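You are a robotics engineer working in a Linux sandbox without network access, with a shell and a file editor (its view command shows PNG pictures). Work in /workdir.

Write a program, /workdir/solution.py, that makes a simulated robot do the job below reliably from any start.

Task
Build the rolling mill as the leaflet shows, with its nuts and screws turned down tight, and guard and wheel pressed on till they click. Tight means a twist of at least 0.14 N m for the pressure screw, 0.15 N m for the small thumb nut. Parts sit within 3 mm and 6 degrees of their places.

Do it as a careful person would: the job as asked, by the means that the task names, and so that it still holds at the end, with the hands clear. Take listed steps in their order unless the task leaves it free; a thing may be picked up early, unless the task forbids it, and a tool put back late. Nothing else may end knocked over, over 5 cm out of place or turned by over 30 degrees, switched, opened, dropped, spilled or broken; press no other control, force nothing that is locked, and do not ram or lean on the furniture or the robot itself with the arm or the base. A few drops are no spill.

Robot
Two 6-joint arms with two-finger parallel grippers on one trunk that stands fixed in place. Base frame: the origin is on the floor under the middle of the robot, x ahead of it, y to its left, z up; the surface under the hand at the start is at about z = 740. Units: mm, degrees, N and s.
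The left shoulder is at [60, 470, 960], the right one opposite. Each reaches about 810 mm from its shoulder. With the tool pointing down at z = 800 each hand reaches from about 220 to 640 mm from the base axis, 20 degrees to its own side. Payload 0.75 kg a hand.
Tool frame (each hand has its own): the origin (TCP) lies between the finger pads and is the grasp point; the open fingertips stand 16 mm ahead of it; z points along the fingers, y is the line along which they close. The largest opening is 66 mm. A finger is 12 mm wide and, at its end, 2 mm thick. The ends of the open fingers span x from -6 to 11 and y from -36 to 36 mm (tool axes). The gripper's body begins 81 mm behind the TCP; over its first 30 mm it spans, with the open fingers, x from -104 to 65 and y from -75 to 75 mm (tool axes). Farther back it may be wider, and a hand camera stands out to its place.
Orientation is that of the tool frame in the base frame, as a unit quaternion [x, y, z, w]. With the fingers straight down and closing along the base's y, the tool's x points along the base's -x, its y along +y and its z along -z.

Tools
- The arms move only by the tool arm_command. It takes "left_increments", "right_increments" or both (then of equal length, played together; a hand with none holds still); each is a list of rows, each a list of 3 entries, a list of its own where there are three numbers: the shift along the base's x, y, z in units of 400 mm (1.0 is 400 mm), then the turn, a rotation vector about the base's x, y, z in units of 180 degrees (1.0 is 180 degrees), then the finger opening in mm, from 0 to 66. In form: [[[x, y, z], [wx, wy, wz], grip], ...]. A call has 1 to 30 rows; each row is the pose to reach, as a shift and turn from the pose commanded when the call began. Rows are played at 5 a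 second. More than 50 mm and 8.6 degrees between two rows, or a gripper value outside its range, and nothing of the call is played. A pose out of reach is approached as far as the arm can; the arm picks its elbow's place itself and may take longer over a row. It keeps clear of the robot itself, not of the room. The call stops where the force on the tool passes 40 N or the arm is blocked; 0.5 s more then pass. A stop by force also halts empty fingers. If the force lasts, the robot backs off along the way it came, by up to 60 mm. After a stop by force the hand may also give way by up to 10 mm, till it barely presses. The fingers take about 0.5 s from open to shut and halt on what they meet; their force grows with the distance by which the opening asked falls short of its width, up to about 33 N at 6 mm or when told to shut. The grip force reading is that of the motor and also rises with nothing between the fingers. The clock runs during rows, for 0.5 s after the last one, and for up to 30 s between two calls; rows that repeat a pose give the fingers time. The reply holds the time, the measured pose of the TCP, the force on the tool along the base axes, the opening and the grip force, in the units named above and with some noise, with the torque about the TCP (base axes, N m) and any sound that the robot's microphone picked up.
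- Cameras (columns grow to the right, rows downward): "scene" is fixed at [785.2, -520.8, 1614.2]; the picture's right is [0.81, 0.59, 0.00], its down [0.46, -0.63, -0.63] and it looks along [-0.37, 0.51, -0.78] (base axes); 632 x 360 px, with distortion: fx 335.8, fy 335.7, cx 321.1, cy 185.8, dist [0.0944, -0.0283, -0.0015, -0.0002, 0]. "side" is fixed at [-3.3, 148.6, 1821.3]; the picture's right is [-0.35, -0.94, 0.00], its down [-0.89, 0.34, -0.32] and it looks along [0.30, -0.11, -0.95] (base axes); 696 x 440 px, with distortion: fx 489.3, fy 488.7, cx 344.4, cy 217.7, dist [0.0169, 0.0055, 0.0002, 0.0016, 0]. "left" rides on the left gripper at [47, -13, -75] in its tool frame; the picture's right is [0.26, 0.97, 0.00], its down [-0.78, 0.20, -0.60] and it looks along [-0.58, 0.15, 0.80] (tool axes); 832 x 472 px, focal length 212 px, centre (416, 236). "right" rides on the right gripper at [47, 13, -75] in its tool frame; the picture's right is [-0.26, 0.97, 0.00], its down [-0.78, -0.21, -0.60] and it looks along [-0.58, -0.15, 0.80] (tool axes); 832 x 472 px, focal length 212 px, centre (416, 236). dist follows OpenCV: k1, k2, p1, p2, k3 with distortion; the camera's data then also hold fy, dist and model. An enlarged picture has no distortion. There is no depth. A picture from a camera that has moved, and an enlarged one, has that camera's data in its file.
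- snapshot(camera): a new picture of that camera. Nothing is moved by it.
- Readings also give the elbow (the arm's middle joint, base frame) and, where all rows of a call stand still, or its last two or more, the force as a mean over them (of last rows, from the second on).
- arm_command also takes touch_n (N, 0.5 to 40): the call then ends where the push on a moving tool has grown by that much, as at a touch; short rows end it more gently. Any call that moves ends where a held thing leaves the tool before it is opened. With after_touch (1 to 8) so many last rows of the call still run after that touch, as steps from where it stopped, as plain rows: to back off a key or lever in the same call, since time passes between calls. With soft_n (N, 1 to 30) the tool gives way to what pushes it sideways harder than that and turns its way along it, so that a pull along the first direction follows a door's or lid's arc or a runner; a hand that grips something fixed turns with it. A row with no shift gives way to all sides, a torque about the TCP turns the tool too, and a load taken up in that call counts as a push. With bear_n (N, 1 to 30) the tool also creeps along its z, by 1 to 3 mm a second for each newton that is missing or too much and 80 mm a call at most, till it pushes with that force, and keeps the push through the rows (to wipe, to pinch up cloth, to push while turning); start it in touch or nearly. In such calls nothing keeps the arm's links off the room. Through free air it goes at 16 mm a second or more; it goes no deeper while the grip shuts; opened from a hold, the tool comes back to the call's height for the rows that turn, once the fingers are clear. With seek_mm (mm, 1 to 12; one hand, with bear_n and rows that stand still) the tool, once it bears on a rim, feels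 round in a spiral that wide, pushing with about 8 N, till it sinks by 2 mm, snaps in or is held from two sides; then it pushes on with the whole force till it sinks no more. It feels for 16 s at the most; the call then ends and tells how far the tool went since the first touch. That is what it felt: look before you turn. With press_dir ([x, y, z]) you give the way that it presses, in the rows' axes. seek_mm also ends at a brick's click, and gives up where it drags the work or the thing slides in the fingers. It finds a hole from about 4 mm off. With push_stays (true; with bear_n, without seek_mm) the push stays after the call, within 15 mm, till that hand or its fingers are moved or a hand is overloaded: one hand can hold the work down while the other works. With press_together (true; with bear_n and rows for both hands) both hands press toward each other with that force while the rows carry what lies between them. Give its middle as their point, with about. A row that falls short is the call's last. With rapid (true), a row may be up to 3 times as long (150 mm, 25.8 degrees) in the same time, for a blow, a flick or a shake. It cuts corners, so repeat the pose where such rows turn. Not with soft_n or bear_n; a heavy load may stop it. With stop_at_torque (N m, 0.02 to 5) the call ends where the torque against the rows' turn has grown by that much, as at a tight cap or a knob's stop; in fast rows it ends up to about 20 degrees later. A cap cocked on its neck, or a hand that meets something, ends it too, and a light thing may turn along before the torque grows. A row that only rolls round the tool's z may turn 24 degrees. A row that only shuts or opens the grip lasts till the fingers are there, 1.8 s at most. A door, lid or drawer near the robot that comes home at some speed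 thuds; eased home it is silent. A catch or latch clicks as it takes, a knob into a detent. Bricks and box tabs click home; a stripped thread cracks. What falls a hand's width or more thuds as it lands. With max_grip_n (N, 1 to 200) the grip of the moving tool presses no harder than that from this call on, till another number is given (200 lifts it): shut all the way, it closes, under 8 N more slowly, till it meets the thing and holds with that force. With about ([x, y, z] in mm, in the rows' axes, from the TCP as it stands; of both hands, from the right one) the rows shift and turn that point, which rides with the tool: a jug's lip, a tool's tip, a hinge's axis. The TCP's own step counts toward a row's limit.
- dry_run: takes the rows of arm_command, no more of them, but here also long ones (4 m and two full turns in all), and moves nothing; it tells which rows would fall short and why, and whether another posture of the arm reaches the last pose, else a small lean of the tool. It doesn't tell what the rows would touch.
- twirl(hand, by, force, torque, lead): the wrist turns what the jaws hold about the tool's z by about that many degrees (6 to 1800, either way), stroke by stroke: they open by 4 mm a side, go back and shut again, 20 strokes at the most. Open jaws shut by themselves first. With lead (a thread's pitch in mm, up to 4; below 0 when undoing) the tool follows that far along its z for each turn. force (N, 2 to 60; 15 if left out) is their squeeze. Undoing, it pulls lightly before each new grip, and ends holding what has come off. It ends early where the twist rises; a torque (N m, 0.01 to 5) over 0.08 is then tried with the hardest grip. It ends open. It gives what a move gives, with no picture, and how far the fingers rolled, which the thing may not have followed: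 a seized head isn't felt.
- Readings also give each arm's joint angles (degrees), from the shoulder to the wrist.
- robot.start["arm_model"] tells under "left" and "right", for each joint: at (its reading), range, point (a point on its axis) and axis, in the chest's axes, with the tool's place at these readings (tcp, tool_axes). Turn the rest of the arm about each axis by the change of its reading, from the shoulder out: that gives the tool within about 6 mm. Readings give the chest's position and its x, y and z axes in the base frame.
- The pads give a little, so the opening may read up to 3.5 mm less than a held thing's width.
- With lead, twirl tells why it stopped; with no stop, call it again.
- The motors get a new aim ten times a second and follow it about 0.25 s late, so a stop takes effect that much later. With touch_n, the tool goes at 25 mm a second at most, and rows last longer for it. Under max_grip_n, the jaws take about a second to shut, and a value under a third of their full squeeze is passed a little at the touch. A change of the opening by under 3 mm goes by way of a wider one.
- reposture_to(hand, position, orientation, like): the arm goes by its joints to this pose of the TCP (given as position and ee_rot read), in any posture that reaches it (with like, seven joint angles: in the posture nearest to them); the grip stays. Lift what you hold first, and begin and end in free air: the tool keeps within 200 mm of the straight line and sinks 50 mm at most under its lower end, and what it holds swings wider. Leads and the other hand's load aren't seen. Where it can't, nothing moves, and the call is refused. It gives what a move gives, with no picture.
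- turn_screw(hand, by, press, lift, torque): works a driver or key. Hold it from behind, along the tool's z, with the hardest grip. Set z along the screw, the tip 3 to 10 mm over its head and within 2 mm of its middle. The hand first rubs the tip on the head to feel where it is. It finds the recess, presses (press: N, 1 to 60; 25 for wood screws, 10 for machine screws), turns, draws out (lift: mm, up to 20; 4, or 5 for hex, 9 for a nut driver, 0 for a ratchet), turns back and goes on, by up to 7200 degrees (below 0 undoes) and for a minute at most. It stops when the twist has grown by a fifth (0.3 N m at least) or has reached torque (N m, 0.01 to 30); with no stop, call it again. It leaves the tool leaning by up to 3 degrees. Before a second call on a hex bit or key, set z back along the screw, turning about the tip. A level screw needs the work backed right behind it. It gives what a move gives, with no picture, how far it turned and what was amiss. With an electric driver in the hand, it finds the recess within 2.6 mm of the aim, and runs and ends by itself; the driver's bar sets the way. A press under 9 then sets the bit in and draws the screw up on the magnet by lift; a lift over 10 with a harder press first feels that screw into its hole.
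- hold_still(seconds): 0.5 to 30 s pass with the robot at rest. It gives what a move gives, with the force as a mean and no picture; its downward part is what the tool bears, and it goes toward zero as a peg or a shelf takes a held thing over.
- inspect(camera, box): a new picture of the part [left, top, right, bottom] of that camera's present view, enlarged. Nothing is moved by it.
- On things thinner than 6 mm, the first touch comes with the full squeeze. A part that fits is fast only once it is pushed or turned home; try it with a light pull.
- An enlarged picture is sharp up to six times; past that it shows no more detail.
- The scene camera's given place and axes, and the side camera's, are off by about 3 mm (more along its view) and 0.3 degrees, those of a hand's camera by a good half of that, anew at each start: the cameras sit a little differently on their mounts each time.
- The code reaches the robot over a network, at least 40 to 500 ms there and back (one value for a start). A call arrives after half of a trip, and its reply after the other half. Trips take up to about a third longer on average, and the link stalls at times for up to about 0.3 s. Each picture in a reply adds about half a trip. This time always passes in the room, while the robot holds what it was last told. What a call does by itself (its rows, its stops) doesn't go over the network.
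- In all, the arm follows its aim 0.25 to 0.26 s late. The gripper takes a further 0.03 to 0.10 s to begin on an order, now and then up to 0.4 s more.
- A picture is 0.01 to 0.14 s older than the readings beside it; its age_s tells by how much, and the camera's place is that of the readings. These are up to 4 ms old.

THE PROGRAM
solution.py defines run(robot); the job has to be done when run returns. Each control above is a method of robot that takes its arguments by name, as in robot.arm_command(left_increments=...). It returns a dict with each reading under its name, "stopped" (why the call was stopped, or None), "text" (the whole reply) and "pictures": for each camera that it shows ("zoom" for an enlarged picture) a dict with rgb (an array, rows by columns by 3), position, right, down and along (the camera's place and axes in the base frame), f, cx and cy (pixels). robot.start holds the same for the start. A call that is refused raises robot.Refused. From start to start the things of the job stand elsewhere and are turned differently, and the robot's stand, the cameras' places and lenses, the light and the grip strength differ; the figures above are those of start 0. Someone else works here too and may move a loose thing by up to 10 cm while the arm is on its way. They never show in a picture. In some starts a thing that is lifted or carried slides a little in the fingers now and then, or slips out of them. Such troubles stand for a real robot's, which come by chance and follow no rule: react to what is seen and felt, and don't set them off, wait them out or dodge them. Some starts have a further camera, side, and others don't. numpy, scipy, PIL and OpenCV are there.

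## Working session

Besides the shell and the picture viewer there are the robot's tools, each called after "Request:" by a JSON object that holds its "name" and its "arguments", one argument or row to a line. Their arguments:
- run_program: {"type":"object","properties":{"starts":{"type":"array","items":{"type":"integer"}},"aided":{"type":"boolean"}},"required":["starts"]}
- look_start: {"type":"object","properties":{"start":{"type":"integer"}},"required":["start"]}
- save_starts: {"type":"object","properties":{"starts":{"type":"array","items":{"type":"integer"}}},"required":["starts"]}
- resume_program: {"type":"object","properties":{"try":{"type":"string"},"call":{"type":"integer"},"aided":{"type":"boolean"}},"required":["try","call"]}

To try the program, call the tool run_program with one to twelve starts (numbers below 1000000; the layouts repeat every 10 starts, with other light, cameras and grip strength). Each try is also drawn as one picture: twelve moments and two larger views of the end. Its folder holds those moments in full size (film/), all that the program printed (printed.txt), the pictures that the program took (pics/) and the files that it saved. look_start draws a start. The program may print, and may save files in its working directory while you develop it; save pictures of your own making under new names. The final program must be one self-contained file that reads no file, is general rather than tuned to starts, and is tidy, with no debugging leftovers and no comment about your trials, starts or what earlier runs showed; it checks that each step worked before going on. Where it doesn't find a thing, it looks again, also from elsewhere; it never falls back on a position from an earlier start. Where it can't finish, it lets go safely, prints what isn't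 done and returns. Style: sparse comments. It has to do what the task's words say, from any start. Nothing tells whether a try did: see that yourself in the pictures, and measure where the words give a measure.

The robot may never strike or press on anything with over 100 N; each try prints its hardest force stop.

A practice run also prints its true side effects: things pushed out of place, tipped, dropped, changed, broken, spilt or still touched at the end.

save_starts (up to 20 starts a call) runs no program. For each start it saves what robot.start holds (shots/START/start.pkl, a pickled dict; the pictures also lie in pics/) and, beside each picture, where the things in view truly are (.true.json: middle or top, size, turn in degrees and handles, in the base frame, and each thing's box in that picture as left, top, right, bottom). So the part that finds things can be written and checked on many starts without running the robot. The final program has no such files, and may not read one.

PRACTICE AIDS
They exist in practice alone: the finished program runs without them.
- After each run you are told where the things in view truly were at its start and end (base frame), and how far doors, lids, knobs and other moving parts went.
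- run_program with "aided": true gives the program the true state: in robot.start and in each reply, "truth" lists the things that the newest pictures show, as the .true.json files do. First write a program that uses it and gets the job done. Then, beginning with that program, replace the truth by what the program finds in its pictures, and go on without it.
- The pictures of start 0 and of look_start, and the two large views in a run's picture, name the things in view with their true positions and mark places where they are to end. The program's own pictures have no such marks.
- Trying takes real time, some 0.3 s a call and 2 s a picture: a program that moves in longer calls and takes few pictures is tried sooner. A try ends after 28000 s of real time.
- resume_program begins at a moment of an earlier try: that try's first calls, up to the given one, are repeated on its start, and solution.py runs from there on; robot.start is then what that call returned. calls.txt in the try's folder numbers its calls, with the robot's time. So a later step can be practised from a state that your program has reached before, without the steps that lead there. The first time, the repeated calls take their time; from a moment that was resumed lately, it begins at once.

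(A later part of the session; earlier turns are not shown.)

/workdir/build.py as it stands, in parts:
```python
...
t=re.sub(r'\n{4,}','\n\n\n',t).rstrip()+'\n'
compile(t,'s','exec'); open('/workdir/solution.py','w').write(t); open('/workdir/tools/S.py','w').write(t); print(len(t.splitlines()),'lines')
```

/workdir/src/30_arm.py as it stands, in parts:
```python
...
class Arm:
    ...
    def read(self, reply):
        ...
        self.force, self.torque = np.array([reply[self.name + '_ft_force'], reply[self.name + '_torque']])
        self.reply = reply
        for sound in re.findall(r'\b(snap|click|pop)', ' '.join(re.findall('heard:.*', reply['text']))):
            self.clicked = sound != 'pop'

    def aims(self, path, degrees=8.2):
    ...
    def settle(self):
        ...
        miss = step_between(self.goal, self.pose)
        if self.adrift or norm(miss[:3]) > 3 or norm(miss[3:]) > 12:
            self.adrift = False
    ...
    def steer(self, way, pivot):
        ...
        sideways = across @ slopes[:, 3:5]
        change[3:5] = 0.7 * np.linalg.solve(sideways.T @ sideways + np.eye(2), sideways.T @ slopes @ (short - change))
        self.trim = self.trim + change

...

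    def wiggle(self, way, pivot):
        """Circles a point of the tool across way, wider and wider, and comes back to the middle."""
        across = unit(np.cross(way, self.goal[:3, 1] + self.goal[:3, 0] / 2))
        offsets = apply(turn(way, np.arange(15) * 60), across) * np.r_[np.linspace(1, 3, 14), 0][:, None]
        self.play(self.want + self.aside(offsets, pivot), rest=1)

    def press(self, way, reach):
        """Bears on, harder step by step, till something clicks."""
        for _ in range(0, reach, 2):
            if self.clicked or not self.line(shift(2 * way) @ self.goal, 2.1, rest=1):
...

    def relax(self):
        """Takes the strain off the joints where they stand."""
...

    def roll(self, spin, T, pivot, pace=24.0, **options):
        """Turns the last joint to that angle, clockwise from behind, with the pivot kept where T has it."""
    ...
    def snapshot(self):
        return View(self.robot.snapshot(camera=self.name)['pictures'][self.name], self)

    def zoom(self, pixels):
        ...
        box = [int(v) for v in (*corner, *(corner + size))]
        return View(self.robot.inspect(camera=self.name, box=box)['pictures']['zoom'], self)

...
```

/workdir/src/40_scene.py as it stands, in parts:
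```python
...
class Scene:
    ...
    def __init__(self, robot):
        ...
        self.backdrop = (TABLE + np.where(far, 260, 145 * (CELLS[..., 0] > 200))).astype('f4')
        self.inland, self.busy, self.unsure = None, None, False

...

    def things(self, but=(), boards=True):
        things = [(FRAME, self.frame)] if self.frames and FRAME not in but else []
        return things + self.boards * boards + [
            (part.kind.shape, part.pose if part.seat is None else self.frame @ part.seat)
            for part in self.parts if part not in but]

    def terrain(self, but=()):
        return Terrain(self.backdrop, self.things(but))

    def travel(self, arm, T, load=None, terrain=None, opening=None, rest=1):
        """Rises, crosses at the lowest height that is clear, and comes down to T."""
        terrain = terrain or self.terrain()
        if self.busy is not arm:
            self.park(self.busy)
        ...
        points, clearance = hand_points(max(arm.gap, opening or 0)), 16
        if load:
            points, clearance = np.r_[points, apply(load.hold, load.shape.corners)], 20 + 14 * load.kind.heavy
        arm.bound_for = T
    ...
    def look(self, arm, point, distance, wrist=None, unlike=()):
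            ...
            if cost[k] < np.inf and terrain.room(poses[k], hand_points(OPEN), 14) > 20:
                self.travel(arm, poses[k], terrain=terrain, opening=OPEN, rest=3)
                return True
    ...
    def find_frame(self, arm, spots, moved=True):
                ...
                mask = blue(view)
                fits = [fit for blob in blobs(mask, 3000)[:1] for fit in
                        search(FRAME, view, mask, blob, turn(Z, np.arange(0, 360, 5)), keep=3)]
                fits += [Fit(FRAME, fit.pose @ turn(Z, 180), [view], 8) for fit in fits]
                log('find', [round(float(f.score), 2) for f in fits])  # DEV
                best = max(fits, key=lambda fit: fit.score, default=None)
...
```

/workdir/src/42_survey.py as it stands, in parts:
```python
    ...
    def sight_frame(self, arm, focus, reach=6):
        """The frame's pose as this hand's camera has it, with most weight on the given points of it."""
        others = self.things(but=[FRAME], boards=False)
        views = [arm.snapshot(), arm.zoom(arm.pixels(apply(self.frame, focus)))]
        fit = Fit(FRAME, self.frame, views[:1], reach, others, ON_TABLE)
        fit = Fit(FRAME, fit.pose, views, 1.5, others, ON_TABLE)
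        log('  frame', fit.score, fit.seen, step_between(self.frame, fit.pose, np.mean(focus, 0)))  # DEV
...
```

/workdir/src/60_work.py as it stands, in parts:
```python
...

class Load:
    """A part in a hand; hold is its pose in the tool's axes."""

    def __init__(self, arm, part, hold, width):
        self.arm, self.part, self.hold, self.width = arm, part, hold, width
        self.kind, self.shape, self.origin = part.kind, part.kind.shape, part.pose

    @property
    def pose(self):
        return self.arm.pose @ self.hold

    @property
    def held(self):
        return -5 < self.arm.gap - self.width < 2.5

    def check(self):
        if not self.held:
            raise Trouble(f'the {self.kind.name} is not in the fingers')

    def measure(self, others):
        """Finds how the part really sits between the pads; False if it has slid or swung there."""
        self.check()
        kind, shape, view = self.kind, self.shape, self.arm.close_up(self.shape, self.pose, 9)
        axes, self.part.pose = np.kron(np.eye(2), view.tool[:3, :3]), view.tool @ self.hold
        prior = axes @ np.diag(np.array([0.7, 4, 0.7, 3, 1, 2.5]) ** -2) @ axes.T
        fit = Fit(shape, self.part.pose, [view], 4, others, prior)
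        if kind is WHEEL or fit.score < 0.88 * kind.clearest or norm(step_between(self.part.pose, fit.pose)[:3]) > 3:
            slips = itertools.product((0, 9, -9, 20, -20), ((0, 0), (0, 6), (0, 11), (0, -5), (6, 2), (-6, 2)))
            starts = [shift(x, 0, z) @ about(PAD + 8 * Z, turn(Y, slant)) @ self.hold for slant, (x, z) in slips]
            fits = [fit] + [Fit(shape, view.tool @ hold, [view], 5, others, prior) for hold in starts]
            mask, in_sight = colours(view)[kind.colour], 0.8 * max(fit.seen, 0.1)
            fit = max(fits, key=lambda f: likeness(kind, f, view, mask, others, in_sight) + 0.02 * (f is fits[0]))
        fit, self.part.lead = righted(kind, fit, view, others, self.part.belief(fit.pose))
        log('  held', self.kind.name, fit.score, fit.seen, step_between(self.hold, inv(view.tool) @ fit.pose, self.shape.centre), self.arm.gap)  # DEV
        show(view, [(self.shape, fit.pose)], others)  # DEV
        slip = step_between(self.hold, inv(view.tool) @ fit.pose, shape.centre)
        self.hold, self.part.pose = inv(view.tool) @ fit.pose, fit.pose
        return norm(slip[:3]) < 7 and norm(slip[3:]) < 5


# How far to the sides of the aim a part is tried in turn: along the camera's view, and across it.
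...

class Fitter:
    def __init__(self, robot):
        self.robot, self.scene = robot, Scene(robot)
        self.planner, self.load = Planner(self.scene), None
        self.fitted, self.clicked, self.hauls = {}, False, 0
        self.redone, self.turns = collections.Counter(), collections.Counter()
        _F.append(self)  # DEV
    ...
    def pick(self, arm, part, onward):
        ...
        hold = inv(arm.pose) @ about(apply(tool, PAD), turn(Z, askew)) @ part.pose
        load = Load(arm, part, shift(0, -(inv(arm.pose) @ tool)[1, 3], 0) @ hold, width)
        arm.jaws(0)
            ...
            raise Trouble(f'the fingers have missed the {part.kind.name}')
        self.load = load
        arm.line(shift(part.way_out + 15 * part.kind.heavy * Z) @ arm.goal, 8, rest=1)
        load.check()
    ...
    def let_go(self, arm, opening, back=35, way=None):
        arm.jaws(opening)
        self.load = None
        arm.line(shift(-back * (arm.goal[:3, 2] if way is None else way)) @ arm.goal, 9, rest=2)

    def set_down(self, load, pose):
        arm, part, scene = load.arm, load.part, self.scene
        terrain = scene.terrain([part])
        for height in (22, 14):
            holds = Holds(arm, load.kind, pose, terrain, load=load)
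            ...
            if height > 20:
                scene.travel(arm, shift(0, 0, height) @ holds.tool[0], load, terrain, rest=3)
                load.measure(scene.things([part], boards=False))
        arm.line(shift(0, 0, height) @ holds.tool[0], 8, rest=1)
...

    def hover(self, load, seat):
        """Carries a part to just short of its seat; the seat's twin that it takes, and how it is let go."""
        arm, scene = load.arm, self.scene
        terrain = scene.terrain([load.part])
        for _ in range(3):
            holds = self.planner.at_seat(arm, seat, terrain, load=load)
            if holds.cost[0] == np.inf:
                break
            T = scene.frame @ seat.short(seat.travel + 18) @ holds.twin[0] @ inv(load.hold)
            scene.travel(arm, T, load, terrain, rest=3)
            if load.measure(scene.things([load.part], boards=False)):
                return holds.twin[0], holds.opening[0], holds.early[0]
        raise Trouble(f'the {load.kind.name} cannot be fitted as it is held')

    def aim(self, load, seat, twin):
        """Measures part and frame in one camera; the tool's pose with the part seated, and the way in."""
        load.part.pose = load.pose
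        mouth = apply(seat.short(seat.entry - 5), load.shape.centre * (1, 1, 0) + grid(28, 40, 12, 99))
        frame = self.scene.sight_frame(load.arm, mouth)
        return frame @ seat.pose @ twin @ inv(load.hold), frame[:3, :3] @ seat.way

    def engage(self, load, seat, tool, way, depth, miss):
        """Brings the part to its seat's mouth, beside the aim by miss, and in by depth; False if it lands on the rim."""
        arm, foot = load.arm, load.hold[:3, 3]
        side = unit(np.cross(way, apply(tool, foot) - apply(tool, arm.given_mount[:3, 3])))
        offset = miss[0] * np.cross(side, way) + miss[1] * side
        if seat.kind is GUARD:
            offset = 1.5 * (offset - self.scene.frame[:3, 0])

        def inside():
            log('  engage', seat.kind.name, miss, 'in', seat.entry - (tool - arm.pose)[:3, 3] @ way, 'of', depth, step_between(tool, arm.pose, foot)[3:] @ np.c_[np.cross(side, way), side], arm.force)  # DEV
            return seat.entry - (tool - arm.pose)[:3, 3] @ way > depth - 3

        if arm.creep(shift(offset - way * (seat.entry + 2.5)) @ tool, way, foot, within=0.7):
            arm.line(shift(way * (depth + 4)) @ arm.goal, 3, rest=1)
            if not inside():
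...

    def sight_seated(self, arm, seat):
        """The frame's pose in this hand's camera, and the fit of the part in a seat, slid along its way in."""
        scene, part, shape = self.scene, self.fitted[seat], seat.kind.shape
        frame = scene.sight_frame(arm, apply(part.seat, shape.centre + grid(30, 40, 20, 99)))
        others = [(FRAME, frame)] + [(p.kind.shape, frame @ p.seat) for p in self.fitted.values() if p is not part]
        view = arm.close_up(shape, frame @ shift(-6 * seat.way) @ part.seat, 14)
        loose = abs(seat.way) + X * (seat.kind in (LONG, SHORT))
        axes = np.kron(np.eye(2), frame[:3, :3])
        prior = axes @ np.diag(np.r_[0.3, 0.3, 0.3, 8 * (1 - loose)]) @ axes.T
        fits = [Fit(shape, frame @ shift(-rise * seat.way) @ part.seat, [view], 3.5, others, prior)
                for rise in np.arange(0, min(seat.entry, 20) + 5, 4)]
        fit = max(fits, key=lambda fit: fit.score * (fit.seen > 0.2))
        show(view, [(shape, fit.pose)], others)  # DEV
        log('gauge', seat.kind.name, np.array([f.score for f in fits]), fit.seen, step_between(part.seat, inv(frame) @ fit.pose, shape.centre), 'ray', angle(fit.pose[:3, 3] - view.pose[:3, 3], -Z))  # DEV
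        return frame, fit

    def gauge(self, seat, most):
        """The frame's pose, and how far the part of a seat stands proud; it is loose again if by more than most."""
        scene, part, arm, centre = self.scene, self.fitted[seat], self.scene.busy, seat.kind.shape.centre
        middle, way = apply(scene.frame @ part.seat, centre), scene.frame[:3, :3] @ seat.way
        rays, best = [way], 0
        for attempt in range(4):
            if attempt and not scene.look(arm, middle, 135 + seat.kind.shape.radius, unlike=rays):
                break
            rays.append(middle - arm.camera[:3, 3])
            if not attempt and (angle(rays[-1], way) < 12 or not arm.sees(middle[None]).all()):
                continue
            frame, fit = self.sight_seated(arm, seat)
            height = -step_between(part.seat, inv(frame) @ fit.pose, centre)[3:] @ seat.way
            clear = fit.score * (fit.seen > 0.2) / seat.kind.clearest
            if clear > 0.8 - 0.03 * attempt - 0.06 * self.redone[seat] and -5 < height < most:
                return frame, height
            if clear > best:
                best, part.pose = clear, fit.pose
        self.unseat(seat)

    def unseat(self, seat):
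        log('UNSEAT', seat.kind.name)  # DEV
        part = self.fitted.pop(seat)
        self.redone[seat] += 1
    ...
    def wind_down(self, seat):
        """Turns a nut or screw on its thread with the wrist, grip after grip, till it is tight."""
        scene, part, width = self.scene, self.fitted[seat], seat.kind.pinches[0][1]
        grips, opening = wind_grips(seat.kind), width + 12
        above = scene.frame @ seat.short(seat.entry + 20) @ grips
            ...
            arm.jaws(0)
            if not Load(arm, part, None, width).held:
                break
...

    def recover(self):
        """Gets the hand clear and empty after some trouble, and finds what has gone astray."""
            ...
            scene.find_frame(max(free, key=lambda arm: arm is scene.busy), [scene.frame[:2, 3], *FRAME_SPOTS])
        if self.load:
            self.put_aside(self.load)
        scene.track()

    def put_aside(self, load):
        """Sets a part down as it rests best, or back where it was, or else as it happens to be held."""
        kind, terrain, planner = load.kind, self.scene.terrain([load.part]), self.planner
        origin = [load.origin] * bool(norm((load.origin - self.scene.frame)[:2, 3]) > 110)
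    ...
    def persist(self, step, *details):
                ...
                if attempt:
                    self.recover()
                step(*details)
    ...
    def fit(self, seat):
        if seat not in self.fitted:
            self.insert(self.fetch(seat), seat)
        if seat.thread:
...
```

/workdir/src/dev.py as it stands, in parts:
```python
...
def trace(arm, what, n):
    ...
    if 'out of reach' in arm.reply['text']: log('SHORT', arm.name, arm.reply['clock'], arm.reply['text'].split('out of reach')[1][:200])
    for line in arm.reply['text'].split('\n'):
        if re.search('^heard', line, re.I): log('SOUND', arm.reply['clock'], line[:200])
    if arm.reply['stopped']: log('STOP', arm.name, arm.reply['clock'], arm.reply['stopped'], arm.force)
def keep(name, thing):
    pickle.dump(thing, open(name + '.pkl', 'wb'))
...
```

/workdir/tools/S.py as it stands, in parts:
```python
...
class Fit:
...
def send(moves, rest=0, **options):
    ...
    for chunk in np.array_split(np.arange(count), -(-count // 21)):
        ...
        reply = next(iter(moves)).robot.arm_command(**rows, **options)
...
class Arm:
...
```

```bash
cd /workdir && cat > /tmp/e.py <<'E'
import sys; sys.path.insert(0,'/workdir/tools')
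from ed import *
A='30_arm.py'
sub(A,"""        self.reply = reply
        for sound in re.findall(r'\\b(snap|click|pop)', ' '.join(re.findall('heard:.*', reply['text']))):
            self.clicked = sound != 'pop'
""","""        self.reply = self.hear(reply)

    def hear(self, reply):
        for sound in re.findall(r'\\b(snap|click|pop)', ' '.join(re.findall('heard:.*', reply['text']))):
            self.clicked = sound != 'pop'
        [log('SOUND', reply.get('clock'), line[:200]) for line in re.findall('heard:.*', reply['text'])]  # DEV
        return reply

    def holds(self, width):
        return -5 < self.gap - width < 2.5
""")
sub('dev.py',"""    for line in arm.reply['text'].split('\\n'):
        if re.search('^heard', line, re.I): log('SOUND', arm.reply['clock'], line[:200])
""","")
sub(A,"return View(self.robot.snapshot(camera=self.name)['pictures'][self.name], self)","return View(self.hear(self.robot.snapshot(camera=self.name))['pictures'][self.name], self)")
sub(A,"return View(self.robot.inspect(camera=self.name, box=box)['pictures']['zoom'], self)","return View(self.hear(self.robot.inspect(camera=self.name, box=box))['pictures']['zoom'], self)")
sub(A,"if self.adrift or norm(miss[:3]) > 3 or norm(miss[3:]) > 12:","if self.adrift or norm(miss[:3]) > 3 or norm(miss[3:]) > 12 or abs(self.q - self.want).max() > 1.2:")
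sub(A,"""        change[3:5] = 0.7 * np.linalg.solve(sideways.T @ sideways + np.eye(2), sideways.T @ slopes @ (short - change))
""","""        wanted = sideways.T @ slopes @ (short - change) + short[3:5]
        change[3:5] = 0.7 * np.linalg.solve(sideways.T @ sideways + np.eye(2), wanted)
""")
between(A,"    def wiggle(","    def press(",'''    def wiggle(self, way, pivot):
        """Centres a point of the tool on its line, circles it across way, wider and wider, and comes back."""
        miss = step_between(self.pose, self.goal, pivot)[3:]
        self.trim = self.trim + self.aside([0.7 * (miss - way * (miss @ way))], pivot)[0]
        across = unit(np.cross(way, self.goal[:3, 1] + self.goal[:3, 0] / 2))
        offsets = apply(turn(way, np.arange(15) * 60), across) * np.r_[np.linspace(1, 3, 14), 0][:, None]
        self.play(self.want + self.aside(offsets, pivot), rest=1)

''')
between(A,"    def relax(","    def roll(",'''    def relax(self, push=(0, 0, 0)):
        """Takes the strain off the joints where they stand, but for a slight push."""
        self.want, self.slack, self.trim = self.q, np.zeros(6), np.zeros(6)
        self.play([self.joints(shift(push) @ self.pose)], rest=1)

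''')

S='40_scene.py'
sub(S,"self.inland, self.busy, self.unsure = None, None, False","self.inland, self.busy, self.load, self.unsure = None, None, None, False")
between(S,"    def things(","    def terrain(",'''    def things(self, but=(), boards=True):
        """The shapes and poses of all that is known, but for what is in a hand."""
        but = [*but, self.load and self.load.part]
        things = [(FRAME, self.frame)] if self.frames and FRAME not in but else []
        return things + self.boards * boards + [
            (part.kind.shape, part.pose if part.seat is None else self.frame @ part.seat)
            for part in self.parts if part not in but]

    def mounted(self, frame, but=None):
        """The shapes and poses of the fitted parts, were the frame to stand so."""
        return [(part.kind.shape, frame @ part.seat) for part in self.parts if part.seat is not None and part is not but]

''')
sub(S,"def travel(self, arm, T, load=None, terrain=None, opening=None, rest=1):","def travel(self, arm, T, terrain=None, opening=None, rest=1):")
sub(S,"        terrain = terrain or self.terrain()\n","        terrain, load = terrain or self.terrain(), self.load\n")
sub(S,"        if load:\n","        if load and load.arm is arm:\n")
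sub(S,"self.travel(arm, poses[k], terrain=terrain, opening=OPEN, rest=3)","self.travel(arm, poses[k], terrain, OPEN, rest=3)")
sub(S,"""                fits = [fit for blob in blobs(mask, 3000)[:1] for fit in
                        search(FRAME, view, mask, blob, turn(Z, np.arange(0, 360, 5)), keep=3)]
                fits += [Fit(FRAME, fit.pose @ turn(Z, 180), [view], 8) for fit in fits]
""","""                starts = [fit.pose @ half for blob in blobs(mask, 3000)[:1] for fit in
                          search(FRAME, view, mask, blob, turn(Z, np.arange(0, 360, 5))) for half in HALF_TURNS]
                fits = [Fit(FRAME, T, [view], 8, self.mounted(T)) for T in starts + self.frames[-1:]]
""")
sub('42_survey.py',"""        others = self.things(but=[FRAME], boards=False)
        views = [arm.snapshot()""","""        others = self.things(but=[FRAME], boards=False) + [(self.load.shape, self.load.pose)] * 1 if self.load else self.things(but=[FRAME], boards=False)
        views = [arm.snapshot()""")
sub('42_survey.py',"""        others = self.things(but=[FRAME], boards=False) + [(self.load.shape, self.load.pose)] * 1 if self.load else self.things(but=[FRAME], boards=False)
""","""        others = self.things(but=[FRAME], boards=False)
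        if self.load:
            others.append((self.load.shape, self.load.pose))
""")

W='60_work.py'
between(W,"class Load:","class Fitter:",'''class Load:
    """A part in a hand; hold is its pose in the tool's axes."""

    def __init__(self, scene, arm, part, hold, width):
        self.scene, self.arm, self.part, self.hold, self.width = scene, arm, part, hold, width
        self.kind, self.shape, self.origin = part.kind, part.kind.shape, part.pose
        self.score, self.shifted = 0.0, False

    @property
    def pose(self):
        return self.arm.pose @ self.hold

    @property
    def held(self):
        return self.arm.holds(self.width)

    def check(self):
        if not self.held:
            raise Trouble(f'the {self.kind.name} is not in the fingers')

    def measure(self):
        """Finds how the part really sits between the pads; False if it has slid or swung there."""
        self.check()
        kind, shape, others = self.kind, self.shape, self.scene.things(boards=False)
        view = self.arm.close_up(shape, self.pose, 9)
        axes, self.part.pose = np.kron(np.eye(2), view.tool[:3, :3]), view.tool @ self.hold
        prior = axes @ np.diag(np.array([0.7, 4, 0.7, 3, 1, 2.5]) ** -2) @ axes.T
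        fit = Fit(shape, self.part.pose, [view], 4, others, prior)
        if kind is WHEEL or fit.score < 0.88 * kind.clearest or norm(step_between(self.part.pose, fit.pose)[:3]) > 3:
            slips = itertools.product((0, 9, -9, 20, -20), ((0, 0), (0, 6), (0, 11), (0, -5), (6, 2), (-6, 2)))
            starts = [shift(x, 0, z) @ about(PAD + 8 * Z, turn(Y, slant)) @ self.hold for slant, (x, z) in slips]
            fits = [fit] + [Fit(shape, view.tool @ hold, [view], 5, others, prior) for hold in starts]
            mask, in_sight = colours(view)[kind.colour], 0.8 * max(fit.seen, 0.1)
            fit = max(fits, key=lambda f: likeness(kind, f, view, mask, others, in_sight) + 0.02 * (f is fits[0]))
        fit, self.part.lead = righted(kind, fit, view, others, self.part.belief(fit.pose))
        log('  held', self.kind.name, fit.score, fit.seen, step_between(self.hold, inv(view.tool) @ fit.pose, self.shape.centre), self.arm.gap)  # DEV
        show(view, [(self.shape, fit.pose)], others)  # DEV
        slip = step_between(self.hold, inv(view.tool) @ fit.pose, shape.centre)
        firm = norm(slip[:3]) < 7 and norm(slip[3:]) < 5 and fit.score > 0.8 * self.score
        self.hold, self.part.pose, self.score = inv(view.tool) @ fit.pose, fit.pose, fit.score
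        self.shifted |= not firm
        return firm


# How far to the sides of the aim a part is tried in turn: along the camera's view, and across it.
RETRIES = (0, 0), (0, 0), (1.2, 0), (-1.2, 0), (0, 1), (0, -1), (2.2, 0)


class Entry:
    """One try at bringing a held part into its seat, aimed by where the hand's own camera has the frame."""

    def __init__(self, load, seat, twin, early):
        self.load, self.arm, self.seat, self.early = load, load.arm, seat, early
        mouth = apply(seat.short(seat.entry - 5), load.shape.centre * (1, 1, 0) + grid(28, 40, 12, 99))
        self.frame, self.arm.clicked = load.scene.sight_frame(load.arm, mouth), False
        self.target, self.way = self.frame @ seat.pose @ twin, self.frame[:3, :3] @ seat.way
        self.tool, self.foot, self.rest = self.target @ inv(load.hold), load.hold[:3, 3], early + seat.thread

    def within(self, short, aside=np.inf):
        """Whether the part has clicked home or is that near its place, along its way and across it."""
        gap = (self.target - self.load.pose)[:3, 3]
        log('  within', self.seat.kind.name, 'in', self.seat.entry - gap @ self.way, 'short', gap @ self.way, '<', short, 'aside', norm(np.cross(gap, self.way)), -gap, self.arm.force, self.arm.clicked)  # DEV
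        return self.arm.clicked or gap @ self.way < short and norm(np.cross(gap, self.way)) < aside

    def engage(self, miss):
        """Brings the part to the seat's mouth, beside the aim by miss, and some way in; False if it lands on the rim."""
        arm, seat, way = self.arm, self.seat, self.way
        side = unit(np.cross(way, self.target[:3, 3] - apply(self.tool, arm.given_mount[:3, 3])))
        offset = miss[0] * np.cross(side, way) + miss[1] * side
        if seat.kind is GUARD:
            offset = 1.5 * (offset - self.frame[:3, 0])
        depth = min(6 if seat.kind is WHEEL else 9, seat.entry - self.rest)
        log('  engage', seat.kind.name, miss, 'depth', depth, 'early', self.early)  # DEV
        if not arm.creep(shift(offset - way * (seat.entry + 2.5)) @ self.tool, way, self.foot, within=0.7):
            return False
        if seat.kind is WHEEL:
            # The wrist alone keeps the height on a level way, where the big joints would drop.
            arm.play(arm.want + arm.aside(np.linspace(0, depth + 4, 5)[1:, None] * way, self.foot), rest=1)
        else:
            arm.line(shift(way * (depth + 4)) @ arm.goal, 3, rest=1)
        short = seat.entry - depth + 2.4
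        if not self.within(short, 2.5):
            arm.wiggle(way, self.foot)
            if not self.within(short, 3 if seat.kind is WHEEL else np.inf):
                return False
        return seat.kind is GUARD or (self.load.measure() or arm.clicked) and self.within(short)

    def push_home(self, leeway):
        """Takes the part on to where it is let go; False if it stays short of that by more than the leeway."""
        arm, kind, way = self.arm, self.seat.kind, self.way
        arm.line(shift(way * (2 * (not self.early) - self.rest)) @ self.tool, 6, rest=2)
        if kind in SNAPPING:
            arm.press(way, 16 if kind is GUARD else 4)
            arm.relax(2 * way)
            log('  snapped', arm.clicked, step_between(self.tool, arm.pose, self.foot), arm.force)  # DEV
            return arm.clicked or kind is WHEEL and self.load.measure() and self.within(leeway, 2.5)
        if not self.seat.thread and not self.within(self.rest + 3):
            arm.wiggle(way, self.foot)
        return not self.load.held or self.within(self.rest + leeway)

    def withdraw(self):
        left = (self.tool - self.arm.pose)[:3, 3] @ self.way
        self.arm.line(shift(-self.way * (np.clip(left, self.seat.entry, self.seat.travel) + 14)) @ self.tool, 6, rest=3)
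        self.arm.settle()
        self.load.measure()


''')
sub(W,"""        self.planner, self.load = Planner(self.scene), None
        self.fitted, self.clicked, self.hauls = {}, False, 0
""","""        self.planner, self.fitted, self.clicked, self.hauls = Planner(self.scene), {}, False, 0
""")
sub(W,"load = Load(arm, part, shift(0,","load = Load(self.scene, arm, part, shift(0,")
sub(W,"        self.load = load\n","        self.scene.load = load\n")
sub(W,"        self.load = None\n","        self.scene.load = None\n")
sub(W,"""        terrain = scene.terrain([part])
        for height in (22, 14):""","""        terrain = scene.terrain()
        for height in (22, 14):""")
sub(W,"""holds.tool[0], load, terrain, rest=3)
                load.measure(scene.things([part], boards=False))""","""holds.tool[0], terrain, rest=3)
                load.measure()""")
between(W,"    def hover(","    def sight_seated(",'''    def hover(self, load, seat):
        """Carries a part to just short of its seat; the seat's twin that it takes, and how it is let go."""
        arm, scene, terrain = load.arm, self.scene, self.scene.terrain()
        for _ in range(3):
            holds = self.planner.at_seat(arm, seat, terrain, load=load)
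            if holds.cost[0] == np.inf:
                break
            T = scene.frame @ seat.short(seat.travel + 18) @ holds.twin[0] @ inv(load.hold)
            scene.travel(arm, T, terrain, rest=3)
            load.shifted = False
            if load.measure():
                return holds.twin[0], holds.opening[0], holds.early[0]
        raise Trouble(f'the {load.kind.name} cannot be fitted as it is held')

    def insert(self, load, seat):
        """Puts a part into its seat, or onto its thread, and lets go of it."""
        arm, part, kind = load.arm, load.part, seat.kind
        for attempt, miss in enumerate(RETRIES):
            if not attempt or load.shifted:
                twin, opening, early = self.hover(load, seat)
            entry = Entry(load, seat, twin, early)
            if entry.engage(miss) and entry.push_home(4.5 + attempt / 2):
                break
            entry.withdraw()
        else:
            raise Trouble(f'the {kind.name} does not go in')
        back = np.clip(seat.travel + 20, 45, 80) - 20 * bool(seat.thread)
        self.let_go(arm, opening, back, None if kind is WHEEL else entry.way)
        part.seat, part.quality, self.fitted[seat], self.clicked = seat.pose @ twin, 2, part, arm.clicked
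        part.pose = self.scene.frame @ part.seat
        arm.jaws(OPEN)
        if kind is GUARD and not arm.clicked:
            self.unseat(seat)

''')
between(W,"    def sight_seated(","    def unseat(",'''    def sight_seated(self, arm, seat):
        """The frame's pose in this hand's camera, and the fit of the part in a seat, slid along its way in or tilted."""
        scene, part, shape = self.scene, self.fitted[seat], seat.kind.shape
        frame = scene.sight_frame(arm, apply(part.seat, shape.centre + grid(30, 40, 20, 99)))
        others = [(FRAME, frame), *scene.mounted(frame, part)]
        view = arm.close_up(shape, frame @ shift(-6 * seat.way) @ part.seat, 14)
        loose = abs(seat.way) + X * seat.kind.heavy
        axes = np.kron(np.eye(2), frame[:3, :3])
        prior = axes @ np.diag(np.r_[0.3, 0.3, 0.3, 8 * (1 - loose)]) @ axes.T
        moves = [shift(-rise * seat.way) for rise in np.arange(0, min(seat.entry, 20) + 5, 4)]
        if seat.kind.heavy:
            moves += [about(apply(seat.pose, x * X), turn(Y, np.sign(x) * slant)) for x in CHEEKS for slant in (4, 8)]
        fits = [Fit(shape, frame @ move @ part.seat, [view], 3.5, others, prior) for move in moves]
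        fit = max(fits, key=lambda fit: fit.score * (fit.seen > 0.2))
        show(view, [(shape, fit.pose)], others)  # DEV
        log('gauge', seat.kind.name, np.array([f.score for f in fits]), fit.seen, step_between(part.seat, inv(frame) @ fit.pose, shape.centre), 'ray', angle(fit.pose[:3, 3] - view.pose[:3, 3], -Z))  # DEV
        return frame, fit

    def gauge(self, seat, most):
        """The frame's pose, and how far the part of a seat stands proud; it is loose again if by more than most."""
        scene, part, arm, centre = self.scene, self.fitted[seat], self.scene.busy, seat.kind.shape.centre
        middle, way = apply(scene.frame @ part.seat, centre), scene.frame[:3, :3] @ seat.way
        ends, rays, best = centre + seat.kind.heavy * np.outer(CHEEKS, X), [way], 0
        for attempt in range(4):
            if attempt and not scene.look(arm, middle, 135 + seat.kind.shape.radius, unlike=rays):
                break
            rays.append(middle - arm.camera[:3, 3])
            if not attempt and (angle(rays[-1], way) < 12 or not arm.sees(middle[None]).all()):
                continue
            frame, fit = self.sight_seated(arm, seat)
            height = ((apply(part.seat, ends) - apply(inv(frame) @ fit.pose, ends)) @ seat.way).max()
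            clear = fit.score * (fit.seen > 0.2) / seat.kind.clearest
            if clear > 0.8 - 0.03 * attempt - 0.06 * self.redone[seat] and -5 < height < most:
                return frame, height
            if clear > best:
                best, part.pose = clear, fit.pose
        self.unseat(seat)

''')
sub(W,"if not Load(arm, part, None, width).held:","if not arm.holds(width):")
sub(W,"        scene, part, width = self.scene, self.fitted[seat], seat.kind.pinches[0][1]\n","        scene, width = self.scene, seat.kind.pinches[0][1]\n")
between(W,"    def recover(","    def put_aside(",'''    def recover(self, keep=WHEEL):
        """Gets the hand clear and empty after some trouble, and finds what has gone astray.

        The wheel stays in the hand: lying flat, it offers no grip.
        """
        scene, load, arm = self.scene, self.scene.load, self.scene.busy
        if load and not load.held:
            load.part.pose, scene.load = load.pose, None
            scene.lose(load.part)
        if arm:
            arm.mishaps.append(arm.bound_for)
            for _ in range(2):
                if arm.line(arm.raised(arm.goal, min(arm.goal[2, 3] + 40, TABLE + 260)), 10, rest=3):
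                    break
            arm.settle()
        if scene.unsure:
            free = [arm for arm in scene.arms if not scene.load or arm is not load.arm]
            scene.find_frame(max(free, key=lambda arm: arm is scene.busy), [scene.frame[:2, 3], *FRAME_SPOTS])
        if scene.load and load.kind is not keep:
            self.put_aside(load)
        if not scene.load:
            scene.track()

''')
sub(W,"kind, terrain, planner = load.kind, self.scene.terrain([load.part]), self.planner","kind, terrain, planner = load.kind, self.scene.terrain(), self.planner")
sub(W,"self.insert(self.fetch(seat), seat)","self.insert(self.scene.load or self.fetch(seat), seat)")
sub(W,"""        if self.load:
            self.persist(self.recover)
""","""        if self.scene.load:
            self.persist(self.recover, None)
""")
sub('../mains/m7.py',"f.recover()","f.recover(None)")
E
python3 /tmp/e.py && python3 build.py mains/m7.py && python3 tools/lint.py; grep -n "self\.load\b" src/60_work.py src/55_haul.py | head -30; grep -n "travel(" src/*.py | cut -c1-170
```

```text
2561 lines
attribute? holds items 2507
src/60_work.py:57:        self.load, self.arm, self.seat, self.early = load, load.arm, seat, early
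src/60_work.py:65:        gap = (self.target - self.load.pose)[:3, 3]
src/60_work.py:90:        return seat.kind is GUARD or (self.load.measure() or arm.clicked) and self.within(short)
src/60_work.py:100:            return arm.clicked or kind is WHEEL and self.load.measure() and self.within(leeway, 2.5)
src/60_work.py:103:        return not self.load.held or self.within(self.rest + leeway)
src/60_work.py:109:        self.load.measure()
src/40_scene.py:39:    def travel(self, arm, T, terrain=None, opening=None, rest=1):
src/40_scene.py:65:            self.travel(arm, shift(250, -500 * arm.sign, TABLE + 250) @ DOWN, rest=0)
src/40_scene.py:79:                self.travel(arm, poses[k], terrain, OPEN, rest=3)
src/42_survey.py:83:        self.travel(arm, T, opening=OPEN, rest=2)
src/60_work.py:144:            scene.travel(arm, self.standoff(arm, tool, scene.terrain()), opening=OPEN, rest=3)
src/60_work.py:187:                scene.travel(arm, shift(0, 0, height) @ holds.tool[0], terrain, rest=3)
src/60_work.py:211:            scene.travel(arm, T, terrain, rest=3)
src/60_work.py:291:        scene.travel(arm, above[k], opening=opening + 10, rest=3)
src/60_work.py:294:            scene.travel(arm, above[k], opening=opening + 10, rest=3)
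src/60_work.py:348:            scene.travel(arm, out @ tools[k], opening=HUB_GAP, rest=3)
src/60_work.py:487:                scene.travel(arm, self.standoff(arm, scene.frame @ grip, scene.terrain()), opening=OPEN, rest=3)
```

```bash
cd /workdir && cat > tools/mock.py <<'E'
"""smoke test of the handling code on an ideal arm, with the vision stubbed out"""
from off import *
import S
class Ideal:
    Refused=type('Refused',(Exception,),{})
    def __init__(s,sc): s.sc=sc; s.T={a.name:a.fk(a.q) for a in sc.arms}; s.gap={a.name:66. for a in sc.arms}; s.clock=0; s.width=20; s.snap=False
    def reply(s):
        r=dict(clock=s.clock,stopped=None,text='heard: snap' if s.snap else '')
        for a in s.sc.arms:
            n=a.name; T=a.fk(a.ik(s.T[n])+sag(a.ik(s.T[n])))
            r.update({n+'_position':T[:3,3],n+'_ee_rot':Rotation.from_matrix(T[:3,:3]).as_quat(),n+'_finger_gap':s.gap[n],n+'_ft_force':[0,0,0],n+'_torque':[0,0,.4],n+'_joint angles':[0]*7})
        return r
    def arm_command(s,**k):
        for n in s.T:
            if n+'_increments' in k:
                rows=k[n+'_increments']; assert 0<len(rows)<=30; d,w,g=rows[-1]; s.T[n]=nudged(s.T[n],np.r_[np.array(w)*180,np.array(d)*400]); s.gap[n]=max(g,s.width); s.clock+=len(rows)/5+.5
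        return s.reply()
    def reposture_to(s,hand,position,orientation,like):
        T=shift(position); T[:3,:3]=Rotation.from_quat(orientation).as_matrix(); s.T[hand]=T; return s.reply()
if __name__=='__main__':
    f=state_of('/workdir/runs/'+sys.argv[1]+'.pkl'); sc=f.scene; rb=Ideal(sc); f.robot=sc.robot=rb
    for a in sc.arms: a.robot=rb; a.reply=rb.reply()
    S.stiction=lambda q:np.full(6,1e-3)
    S.log=lambda *a:(print(*[np.round(x,1) if isinstance(x,(float,np.ndarray)) else x for x in a]) if re.match(sys.argv[3] if len(sys.argv)>3 else 'TROUBLE|route',a[0].strip()) else None)
    Scene.sight_frame=lambda s,*a,**k:s.frame; Scene.examine=lambda *a,**k:True; Scene.review=lambda *a:None; Scene.make_sure=lambda *a:True
    Load.measure=lambda s:True; Arm.holds=lambda s,w:True; Fitter.gauge=lambda s,seat,m:(s.scene.frame,6)
    for i in eval(sys.argv[2]):
        seat=SEATS[i]; rb.snap=seat.kind is GUARD
        if seat.thread: f.persist(lambda:f.insert(f.fetch(seat),seat))
        else: f.persist(f.insert,f.fetch(seat),seat)
        print('done',i,round(rb.clock))
    f.leave()
E
cd tools && time python3 mock.py 038_start44/hauled "[0,2,10,13,19]" 'TROUBLE|route|within|snapped' 2>&1 | cut -c1-170 | tail -40
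```

```text
route half bearing 11.8 left [366.  78. 740.] 0
route half bearing 3.1 right seat 0
  within half bearing in 10.5 short 59.5 < 63.4 aside 0.0 [ 0.   0.  59.5] [0. 0. 0.] False
  within half bearing in 10.5 short 59.5 < 63.4 aside 0.0 [ 0.   0.  59.5] [0. 0. 0.] False
  within half bearing in 72.0 short -2.0 < 3.0 aside 0.0 [ 0.  0. -2.] [0. 0. 0.] False
  within half bearing in 72.0 short -2.0 < 4.5 aside 0.0 [ 0.  0. -2.] [0. 0. 0.] False
done 0 59
route long roller 28.7 left seat 27.1
  within long roller in 10.5 short 3.5 < 7.4 aside 0.0 [-0.   0.   3.5] [0. 0. 0.] False
  within long roller in 10.5 short 3.5 < 7.4 aside 0.0 [-0.   0.   3.5] [0. 0. 0.] False
  within long roller in 16.0 short -2.0 < 3.0 aside 0.0 [-0.  0. -2.] [0. 0. 0.] False
  within long roller in 16.0 short -2.0 < 4.5 aside 0.0 [-0.  0. -2.] [0. 0. 0.] False
done 2 102
route guard 14.7 right [330.  66. 740.] 62.5
route guard 1.6 left seat 107.6
  within guard in 10.5 short -0.5 < 3.4 aside 1.5 [ 0.1  1.5 -0.5] [0. 0. 0.] True
  snapped True [-0.  -0.   0.   0.  -0.1 -3.8] [0. 0. 0.]
done 10 184
route nut 1.3 right seat 139.6
  within nut in 8.0 short 5.0 < 8.9 aside 0.0 [0. 0. 5.] [0. 0. 0.] False
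  within nut in 8.0 short 5.0 < 8.9 aside 0.0 [0. 0. 5.] [0. 0. 0.] False
  within nut in 8.5 short 4.5 < 11.0 aside 0.0 [0.  0.  4.5] [0. 0. 0.] False
done 13 214
route wheel 2.6 right seat 214.4
  within wheel in 7.3 short 7.7 < 11.4 aside 0.3 [-0.4 -7.7  0.2] [0. 0. 0.] False
  within wheel in 7.3 short 7.7 < 11.4 aside 0.3 [-0.4 -7.7  0.2] [0. 0. 0.] False
  snapped False [ 0.  -0.  -0.   0.6  8.   0.2] [0. 0. 0.]
  within wheel in 23.1 short -8.1 < 4.5 aside 0.2 [0.6 8.  0.2] [0. 0. 0.] False
done 19 243
real	0m24.542s
user	0m23.963s
sys	0m0.833s
```

```bash
cd /workdir && python3 build.py mains/m7.py && rm -rf old/src_040 && cp -r src old/src_040
```

```text
2561 lines
```

Request:
{"name": "run_program", "arguments": {
  "starts": [41,49,50,53]
}}

```text
start 41: the program ran to its end; ended at 2241 s after 1392 calls; force stops 10, the hardest at 40 N; side effects: none; picture: runs/040_start41/film.png
truly, at the start (base frame, mm): mill frame middle [490.0, 60.0, 810.0], turned -90.0 degrees; long roller middle [516.0, 329.0, 773.0], turned -3.0 degrees; short roller middle [580.0, 339.0, 773.0], turned -3.0 degrees; half bearing middle [436.0, 303.0, 757.0], turned 79.0 degrees; double bearing middle [371.0, 219.0, 762.0], turned 151.0 degrees; half bearing middle [454.0, 403.0, 757.0], turned -93.0 degrees; feed table middle [354.0, -11.0, 773.0], turned 26.0 degrees; cheek yoke middle [424.0, -146.0, 758.0], turned -120.0 degrees; half bearing middle [546.0, 177.0, 748.0], turned 7.0 degrees; double bearing middle [470.0, 480.0, 752.0], turned -93.0 degrees; half bearing middle [382.0, 407.0, 757.0], turned -93.0 degrees; feed table middle [316.0, -389.0, 773.0], turned -164.0 degrees; cheek yoke middle [604.0, -397.0, 749.0], turned 75.0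 degrees; pressure screw middle [598.0, -2.0, 770.0], turned -94.0 degrees; small thumb nut middle [454.0, -417.0, 747.0], turned -103.0 degrees; small thumb nut middle [629.0, -220.0, 751.0], turned -79.0 degrees
truly, at the end (base frame, mm): mill frame middle [362.0, 13.0, 810.0], turned -103.0 degrees; long roller middle [358.0, -6.0, 799.0], turned -13.0 degrees; short roller middle [361.0, 7.0, 832.0], turned 167.0 degrees; double bearing middle [349.0, -44.0, 816.0], turned -103.0 degrees; half bearing middle [369.0, 46.0, 841.0], turned 77.0 degrees; feed table middle [416.0, -12.0, 789.0], turned -103.0 degrees; cheek yoke middle [370.0, 46.0, 863.0], turned 77.0 degrees; half bearing middle [349.0, -43.0, 792.0], turned 77.0 degrees; double bearing middle [370.0, 46.0, 816.0], turned -103.0 degrees; half bearing middle [349.0, -43.0, 841.0], turned 77.0 degrees; feed table middle [303.0, 14.0, 789.0], turned 77.0 degrees; cheek yoke middle [349.0, -43.0, 863.0], turned 77.0 degrees; pressure screw middle [370.0, 46.0, 880.0], turned -109.0 degrees; small thumb nut middle [316.0, -36.0, 875.0], turned -46.0 degrees; small thumb nut middle [402.0, 38.0, 875.0], turned 52.0 degrees; pressure screw middle [349.0, -43.0, 880.0], turned -98.0 degrees
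END 20 0

start 49: the program ran to its end; ended at 1775 s after 1041 calls; force stops 9, the hardest at 40 N; side effects: none; picture: runs/040_start49/film.png
truly, at the start (base frame, mm): mill frame middle [554.0, 105.0, 810.0], turned 138.0 degrees; long roller middle [559.0, 360.0, 773.0], turned 0.0 degrees; short roller middle [622.0, 374.0, 773.0], turned 0.0 degrees; half bearing middle [388.0, 155.0, 748.0], turned -132.0 degrees; double bearing middle [395.0, 484.0, 762.0], turned 179.0 degrees; half bearing middle [493.0, 430.0, 757.0], turned -90.0 degrees; feed table middle [369.0, -84.0, 773.0], turned -178.0 degrees; cheek yoke middle [675.0, -327.0, 749.0], turned -74.0 degrees; half bearing middle [365.0, 279.0, 748.0], turned 146.0 degrees; double bearing middle [633.0, 507.0, 752.0], turned -91.0 degrees; half bearing middle [421.0, 430.0, 757.0], turned -90.0 degrees; feed table middle [738.0, -173.0, 773.0], turned 139.0 degrees; cheek yoke middle [480.0, -316.0, 755.0], turned 167.0 degrees; pressure screw middle [591.0, -61.0, 779.0], turned 165.0 degrees; small thumb nut middle [401.0, -355.0, 747.0], turned 176.0 degrees; small thumb nut middle [528.0, -371.0, 747.0], turned -25.0 degrees
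truly, at the end (base frame, mm): mill frame middle [427.0, 112.0, 810.0], turned 179.0 degrees; long roller middle [407.0, 113.0, 807.0], turned 80.0 degrees; short roller middle [623.0, 374.0, 773.0], turned 1.0 degrees; half bearing middle [369.0, 112.0, 792.0], turned 179.0 degrees; double bearing middle [394.0, 486.0, 762.0], turned -180.0 degrees; half bearing middle [493.0, 430.0, 757.0], turned -90.0 degrees; feed table middle [369.0, -84.0, 773.0], turned -178.0 degrees; cheek yoke middle [675.0, -327.0, 749.0], turned -74.0 degrees; half bearing middle [460.0, 111.0, 792.0], turned -1.0 degrees; double bearing middle [633.0, 507.0, 752.0], turned -91.0 degrees; half bearing middle [420.0, 430.0, 757.0], turned -90.0 degrees; feed table middle [738.0, -173.0, 773.0], turned 139.0 degrees; cheek yoke middle [480.0, -316.0, 755.0], turned 167.0 degrees; pressure screw middle [591.0, -61.0, 779.0], turned 165.0 degrees; small thumb nut middle [401.0, -355.0, 747.0], turned 176.0 degrees; small thumb nut middle [528.0, -371.0, 747.0], turned -25.0 degrees
FAILED 2 a long roller was not found
END 2 1

start 50: the program ran to its end; ended at 2593 s after 1696 calls; force stops 0; side effects: none; picture: runs/040_start50/film.png
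truly, at the start (base frame, mm): mill frame middle [461.0, 80.0, 810.0], turned 145.0 degrees; long roller middle [509.0, 310.0, 773.0], turned 0.0 degrees; short roller middle [572.0, 324.0, 773.0], turned 0.0 degrees; half bearing middle [308.0, 93.0, 748.0], turned 89.0 degrees; double bearing middle [305.0, 309.0, 756.0], turned 80.0 degrees; half bearing middle [443.0, 380.0, 757.0], turned -90.0 degrees; feed table middle [491.0, -158.0, 782.0], turned -84.0 degrees; cheek yoke middle [440.0, -267.0, 766.0], turned -90.0 degrees; half bearing middle [329.0, 247.0, 753.0], turned 180.0 degrees; double bearing middle [334.0, 489.0, 756.0], turned -56.0 degrees; half bearing middle [371.0, 380.0, 757.0], turned -90.0 degrees; feed table middle [438.0, -407.0, 773.0], turned 33.0 degrees; cheek yoke middle [440.0, -319.0, 766.0], turned -90.0 degrees; pressure screw middle [313.0, -259.0, 770.0], turned 175.0 degrees; small thumb nut middle [382.0, -188.0, 756.0], turned 75.0 degrees; small thumb nut middle [364.0, -448.0, 747.0], turned 85.0 degrees
truly, at the end (base frame, mm): mill frame middle [412.0, 95.0, 810.0], turned 178.0 degrees; long roller middle [394.0, 96.0, 799.0], turned -92.0 degrees; short roller middle [407.0, 95.0, 832.0], turned -92.0 degrees; half bearing middle [354.0, 97.0, 792.0], turned 178.0 degrees; double bearing middle [354.0, 97.0, 816.0], turned -2.0 degrees; half bearing middle [354.0, 97.0, 841.0], turned 178.0 degrees; feed table middle [398.0, 37.0, 789.0], turned -2.0 degrees; cheek yoke middle [445.0, 93.0, 863.0], turned -2.0 degrees; half bearing middle [446.0, 93.0, 792.0], turned -2.0 degrees; double bearing middle [446.0, 94.0, 816.0], turned 178.0 degrees; half bearing middle [445.0, 94.0, 841.0], turned -2.0 degrees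; feed table middle [402.0, 153.0, 789.0], turned -1.0 degrees; cheek yoke middle [355.0, 97.0, 863.0], turned -2.0 degrees; pressure screw middle [445.0, 93.0, 880.0], turned -79.0 degrees; small thumb nut middle [444.0, 60.0, 875.0], turned 10.0 degrees; small thumb nut middle [446.0, 128.0, 875.0], turned -126.0 degrees
FAILED 19 the left arm met something on its way
END 20 1

start 53: the program ran to its end; ended at 2335 s after 1535 calls; force stops 8, the hardest at 40 N; side effects: none; picture: runs/040_start53/film.png
truly, at the start (base frame, mm): mill frame middle [592.0, -21.0, 810.0], turned 90.0 degrees; long roller middle [559.0, 260.0, 773.0], turned 0.0 degrees; short roller middle [622.0, 274.0, 773.0], turned 0.0 degrees; half bearing middle [445.0, 124.0, 748.0], turned -179.0 degrees; double bearing middle [651.0, 162.0, 765.0], turned -168.0 degrees; half bearing middle [493.0, 330.0, 757.0], turned -90.0 degrees; feed table middle [412.0, -12.0, 773.0], turned 62.0 degrees; cheek yoke middle [632.0, -444.0, 749.0], turned 70.0 degrees; half bearing middle [396.0, 246.0, 757.0], turned 87.0 degrees; double bearing middle [348.0, 138.0, 756.0], turned 22.0 degrees; half bearing middle [421.0, 330.0, 757.0], turned -90.0 degrees; feed table middle [547.0, -246.0, 782.0], turned -21.0 degrees; cheek yoke middle [458.0, -383.0, 762.0], turned -24.0 degrees; pressure screw middle [397.0, 75.0, 770.0], turned 87.0 degrees; small thumb nut middle [389.0, -83.0, 747.0], turned -175.0 degrees; small thumb nut middle [465.0, -130.0, 749.0], turned -153.0 degrees
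truly, at the end (base frame, mm): mill frame middle [382.0, -11.0, 811.0], turned 100.0 degrees; long roller middle [379.0, 7.0, 799.0], turned -169.0 degrees; short roller middle [381.0, -6.0, 832.0], turned 11.0 degrees; half bearing middle [388.0, -44.0, 841.0], turned 101.0 degrees; double bearing middle [388.0, -44.0, 816.0], turned -79.0 degrees; half bearing middle [371.0, 45.0, 841.0], turned 101.0 degrees; feed table middle [437.0, 11.0, 789.0], turned 100.0 degrees; cheek yoke middle [387.0, -44.0, 863.0], turned 100.0 degrees; half bearing middle [371.0, 46.0, 792.0], turned 101.0 degrees; double bearing middle [371.0, 46.0, 816.0], turned 101.0 degrees; half bearing middle [388.0, -44.0, 792.0], turned 101.0 degrees; feed table middle [322.0, -9.0, 789.0], turned -80.0 degrees; cheek yoke middle [371.0, 45.0, 863.0], turned 100.0 degrees; pressure screw middle [371.0, 45.0, 880.0], turned 64.0 degrees; small thumb nut middle [421.0, -38.0, 875.0], turned 98.0 degrees; small thumb nut middle [405.0, 52.0, 875.0], turned -151.0 degrees
END 20 0
```

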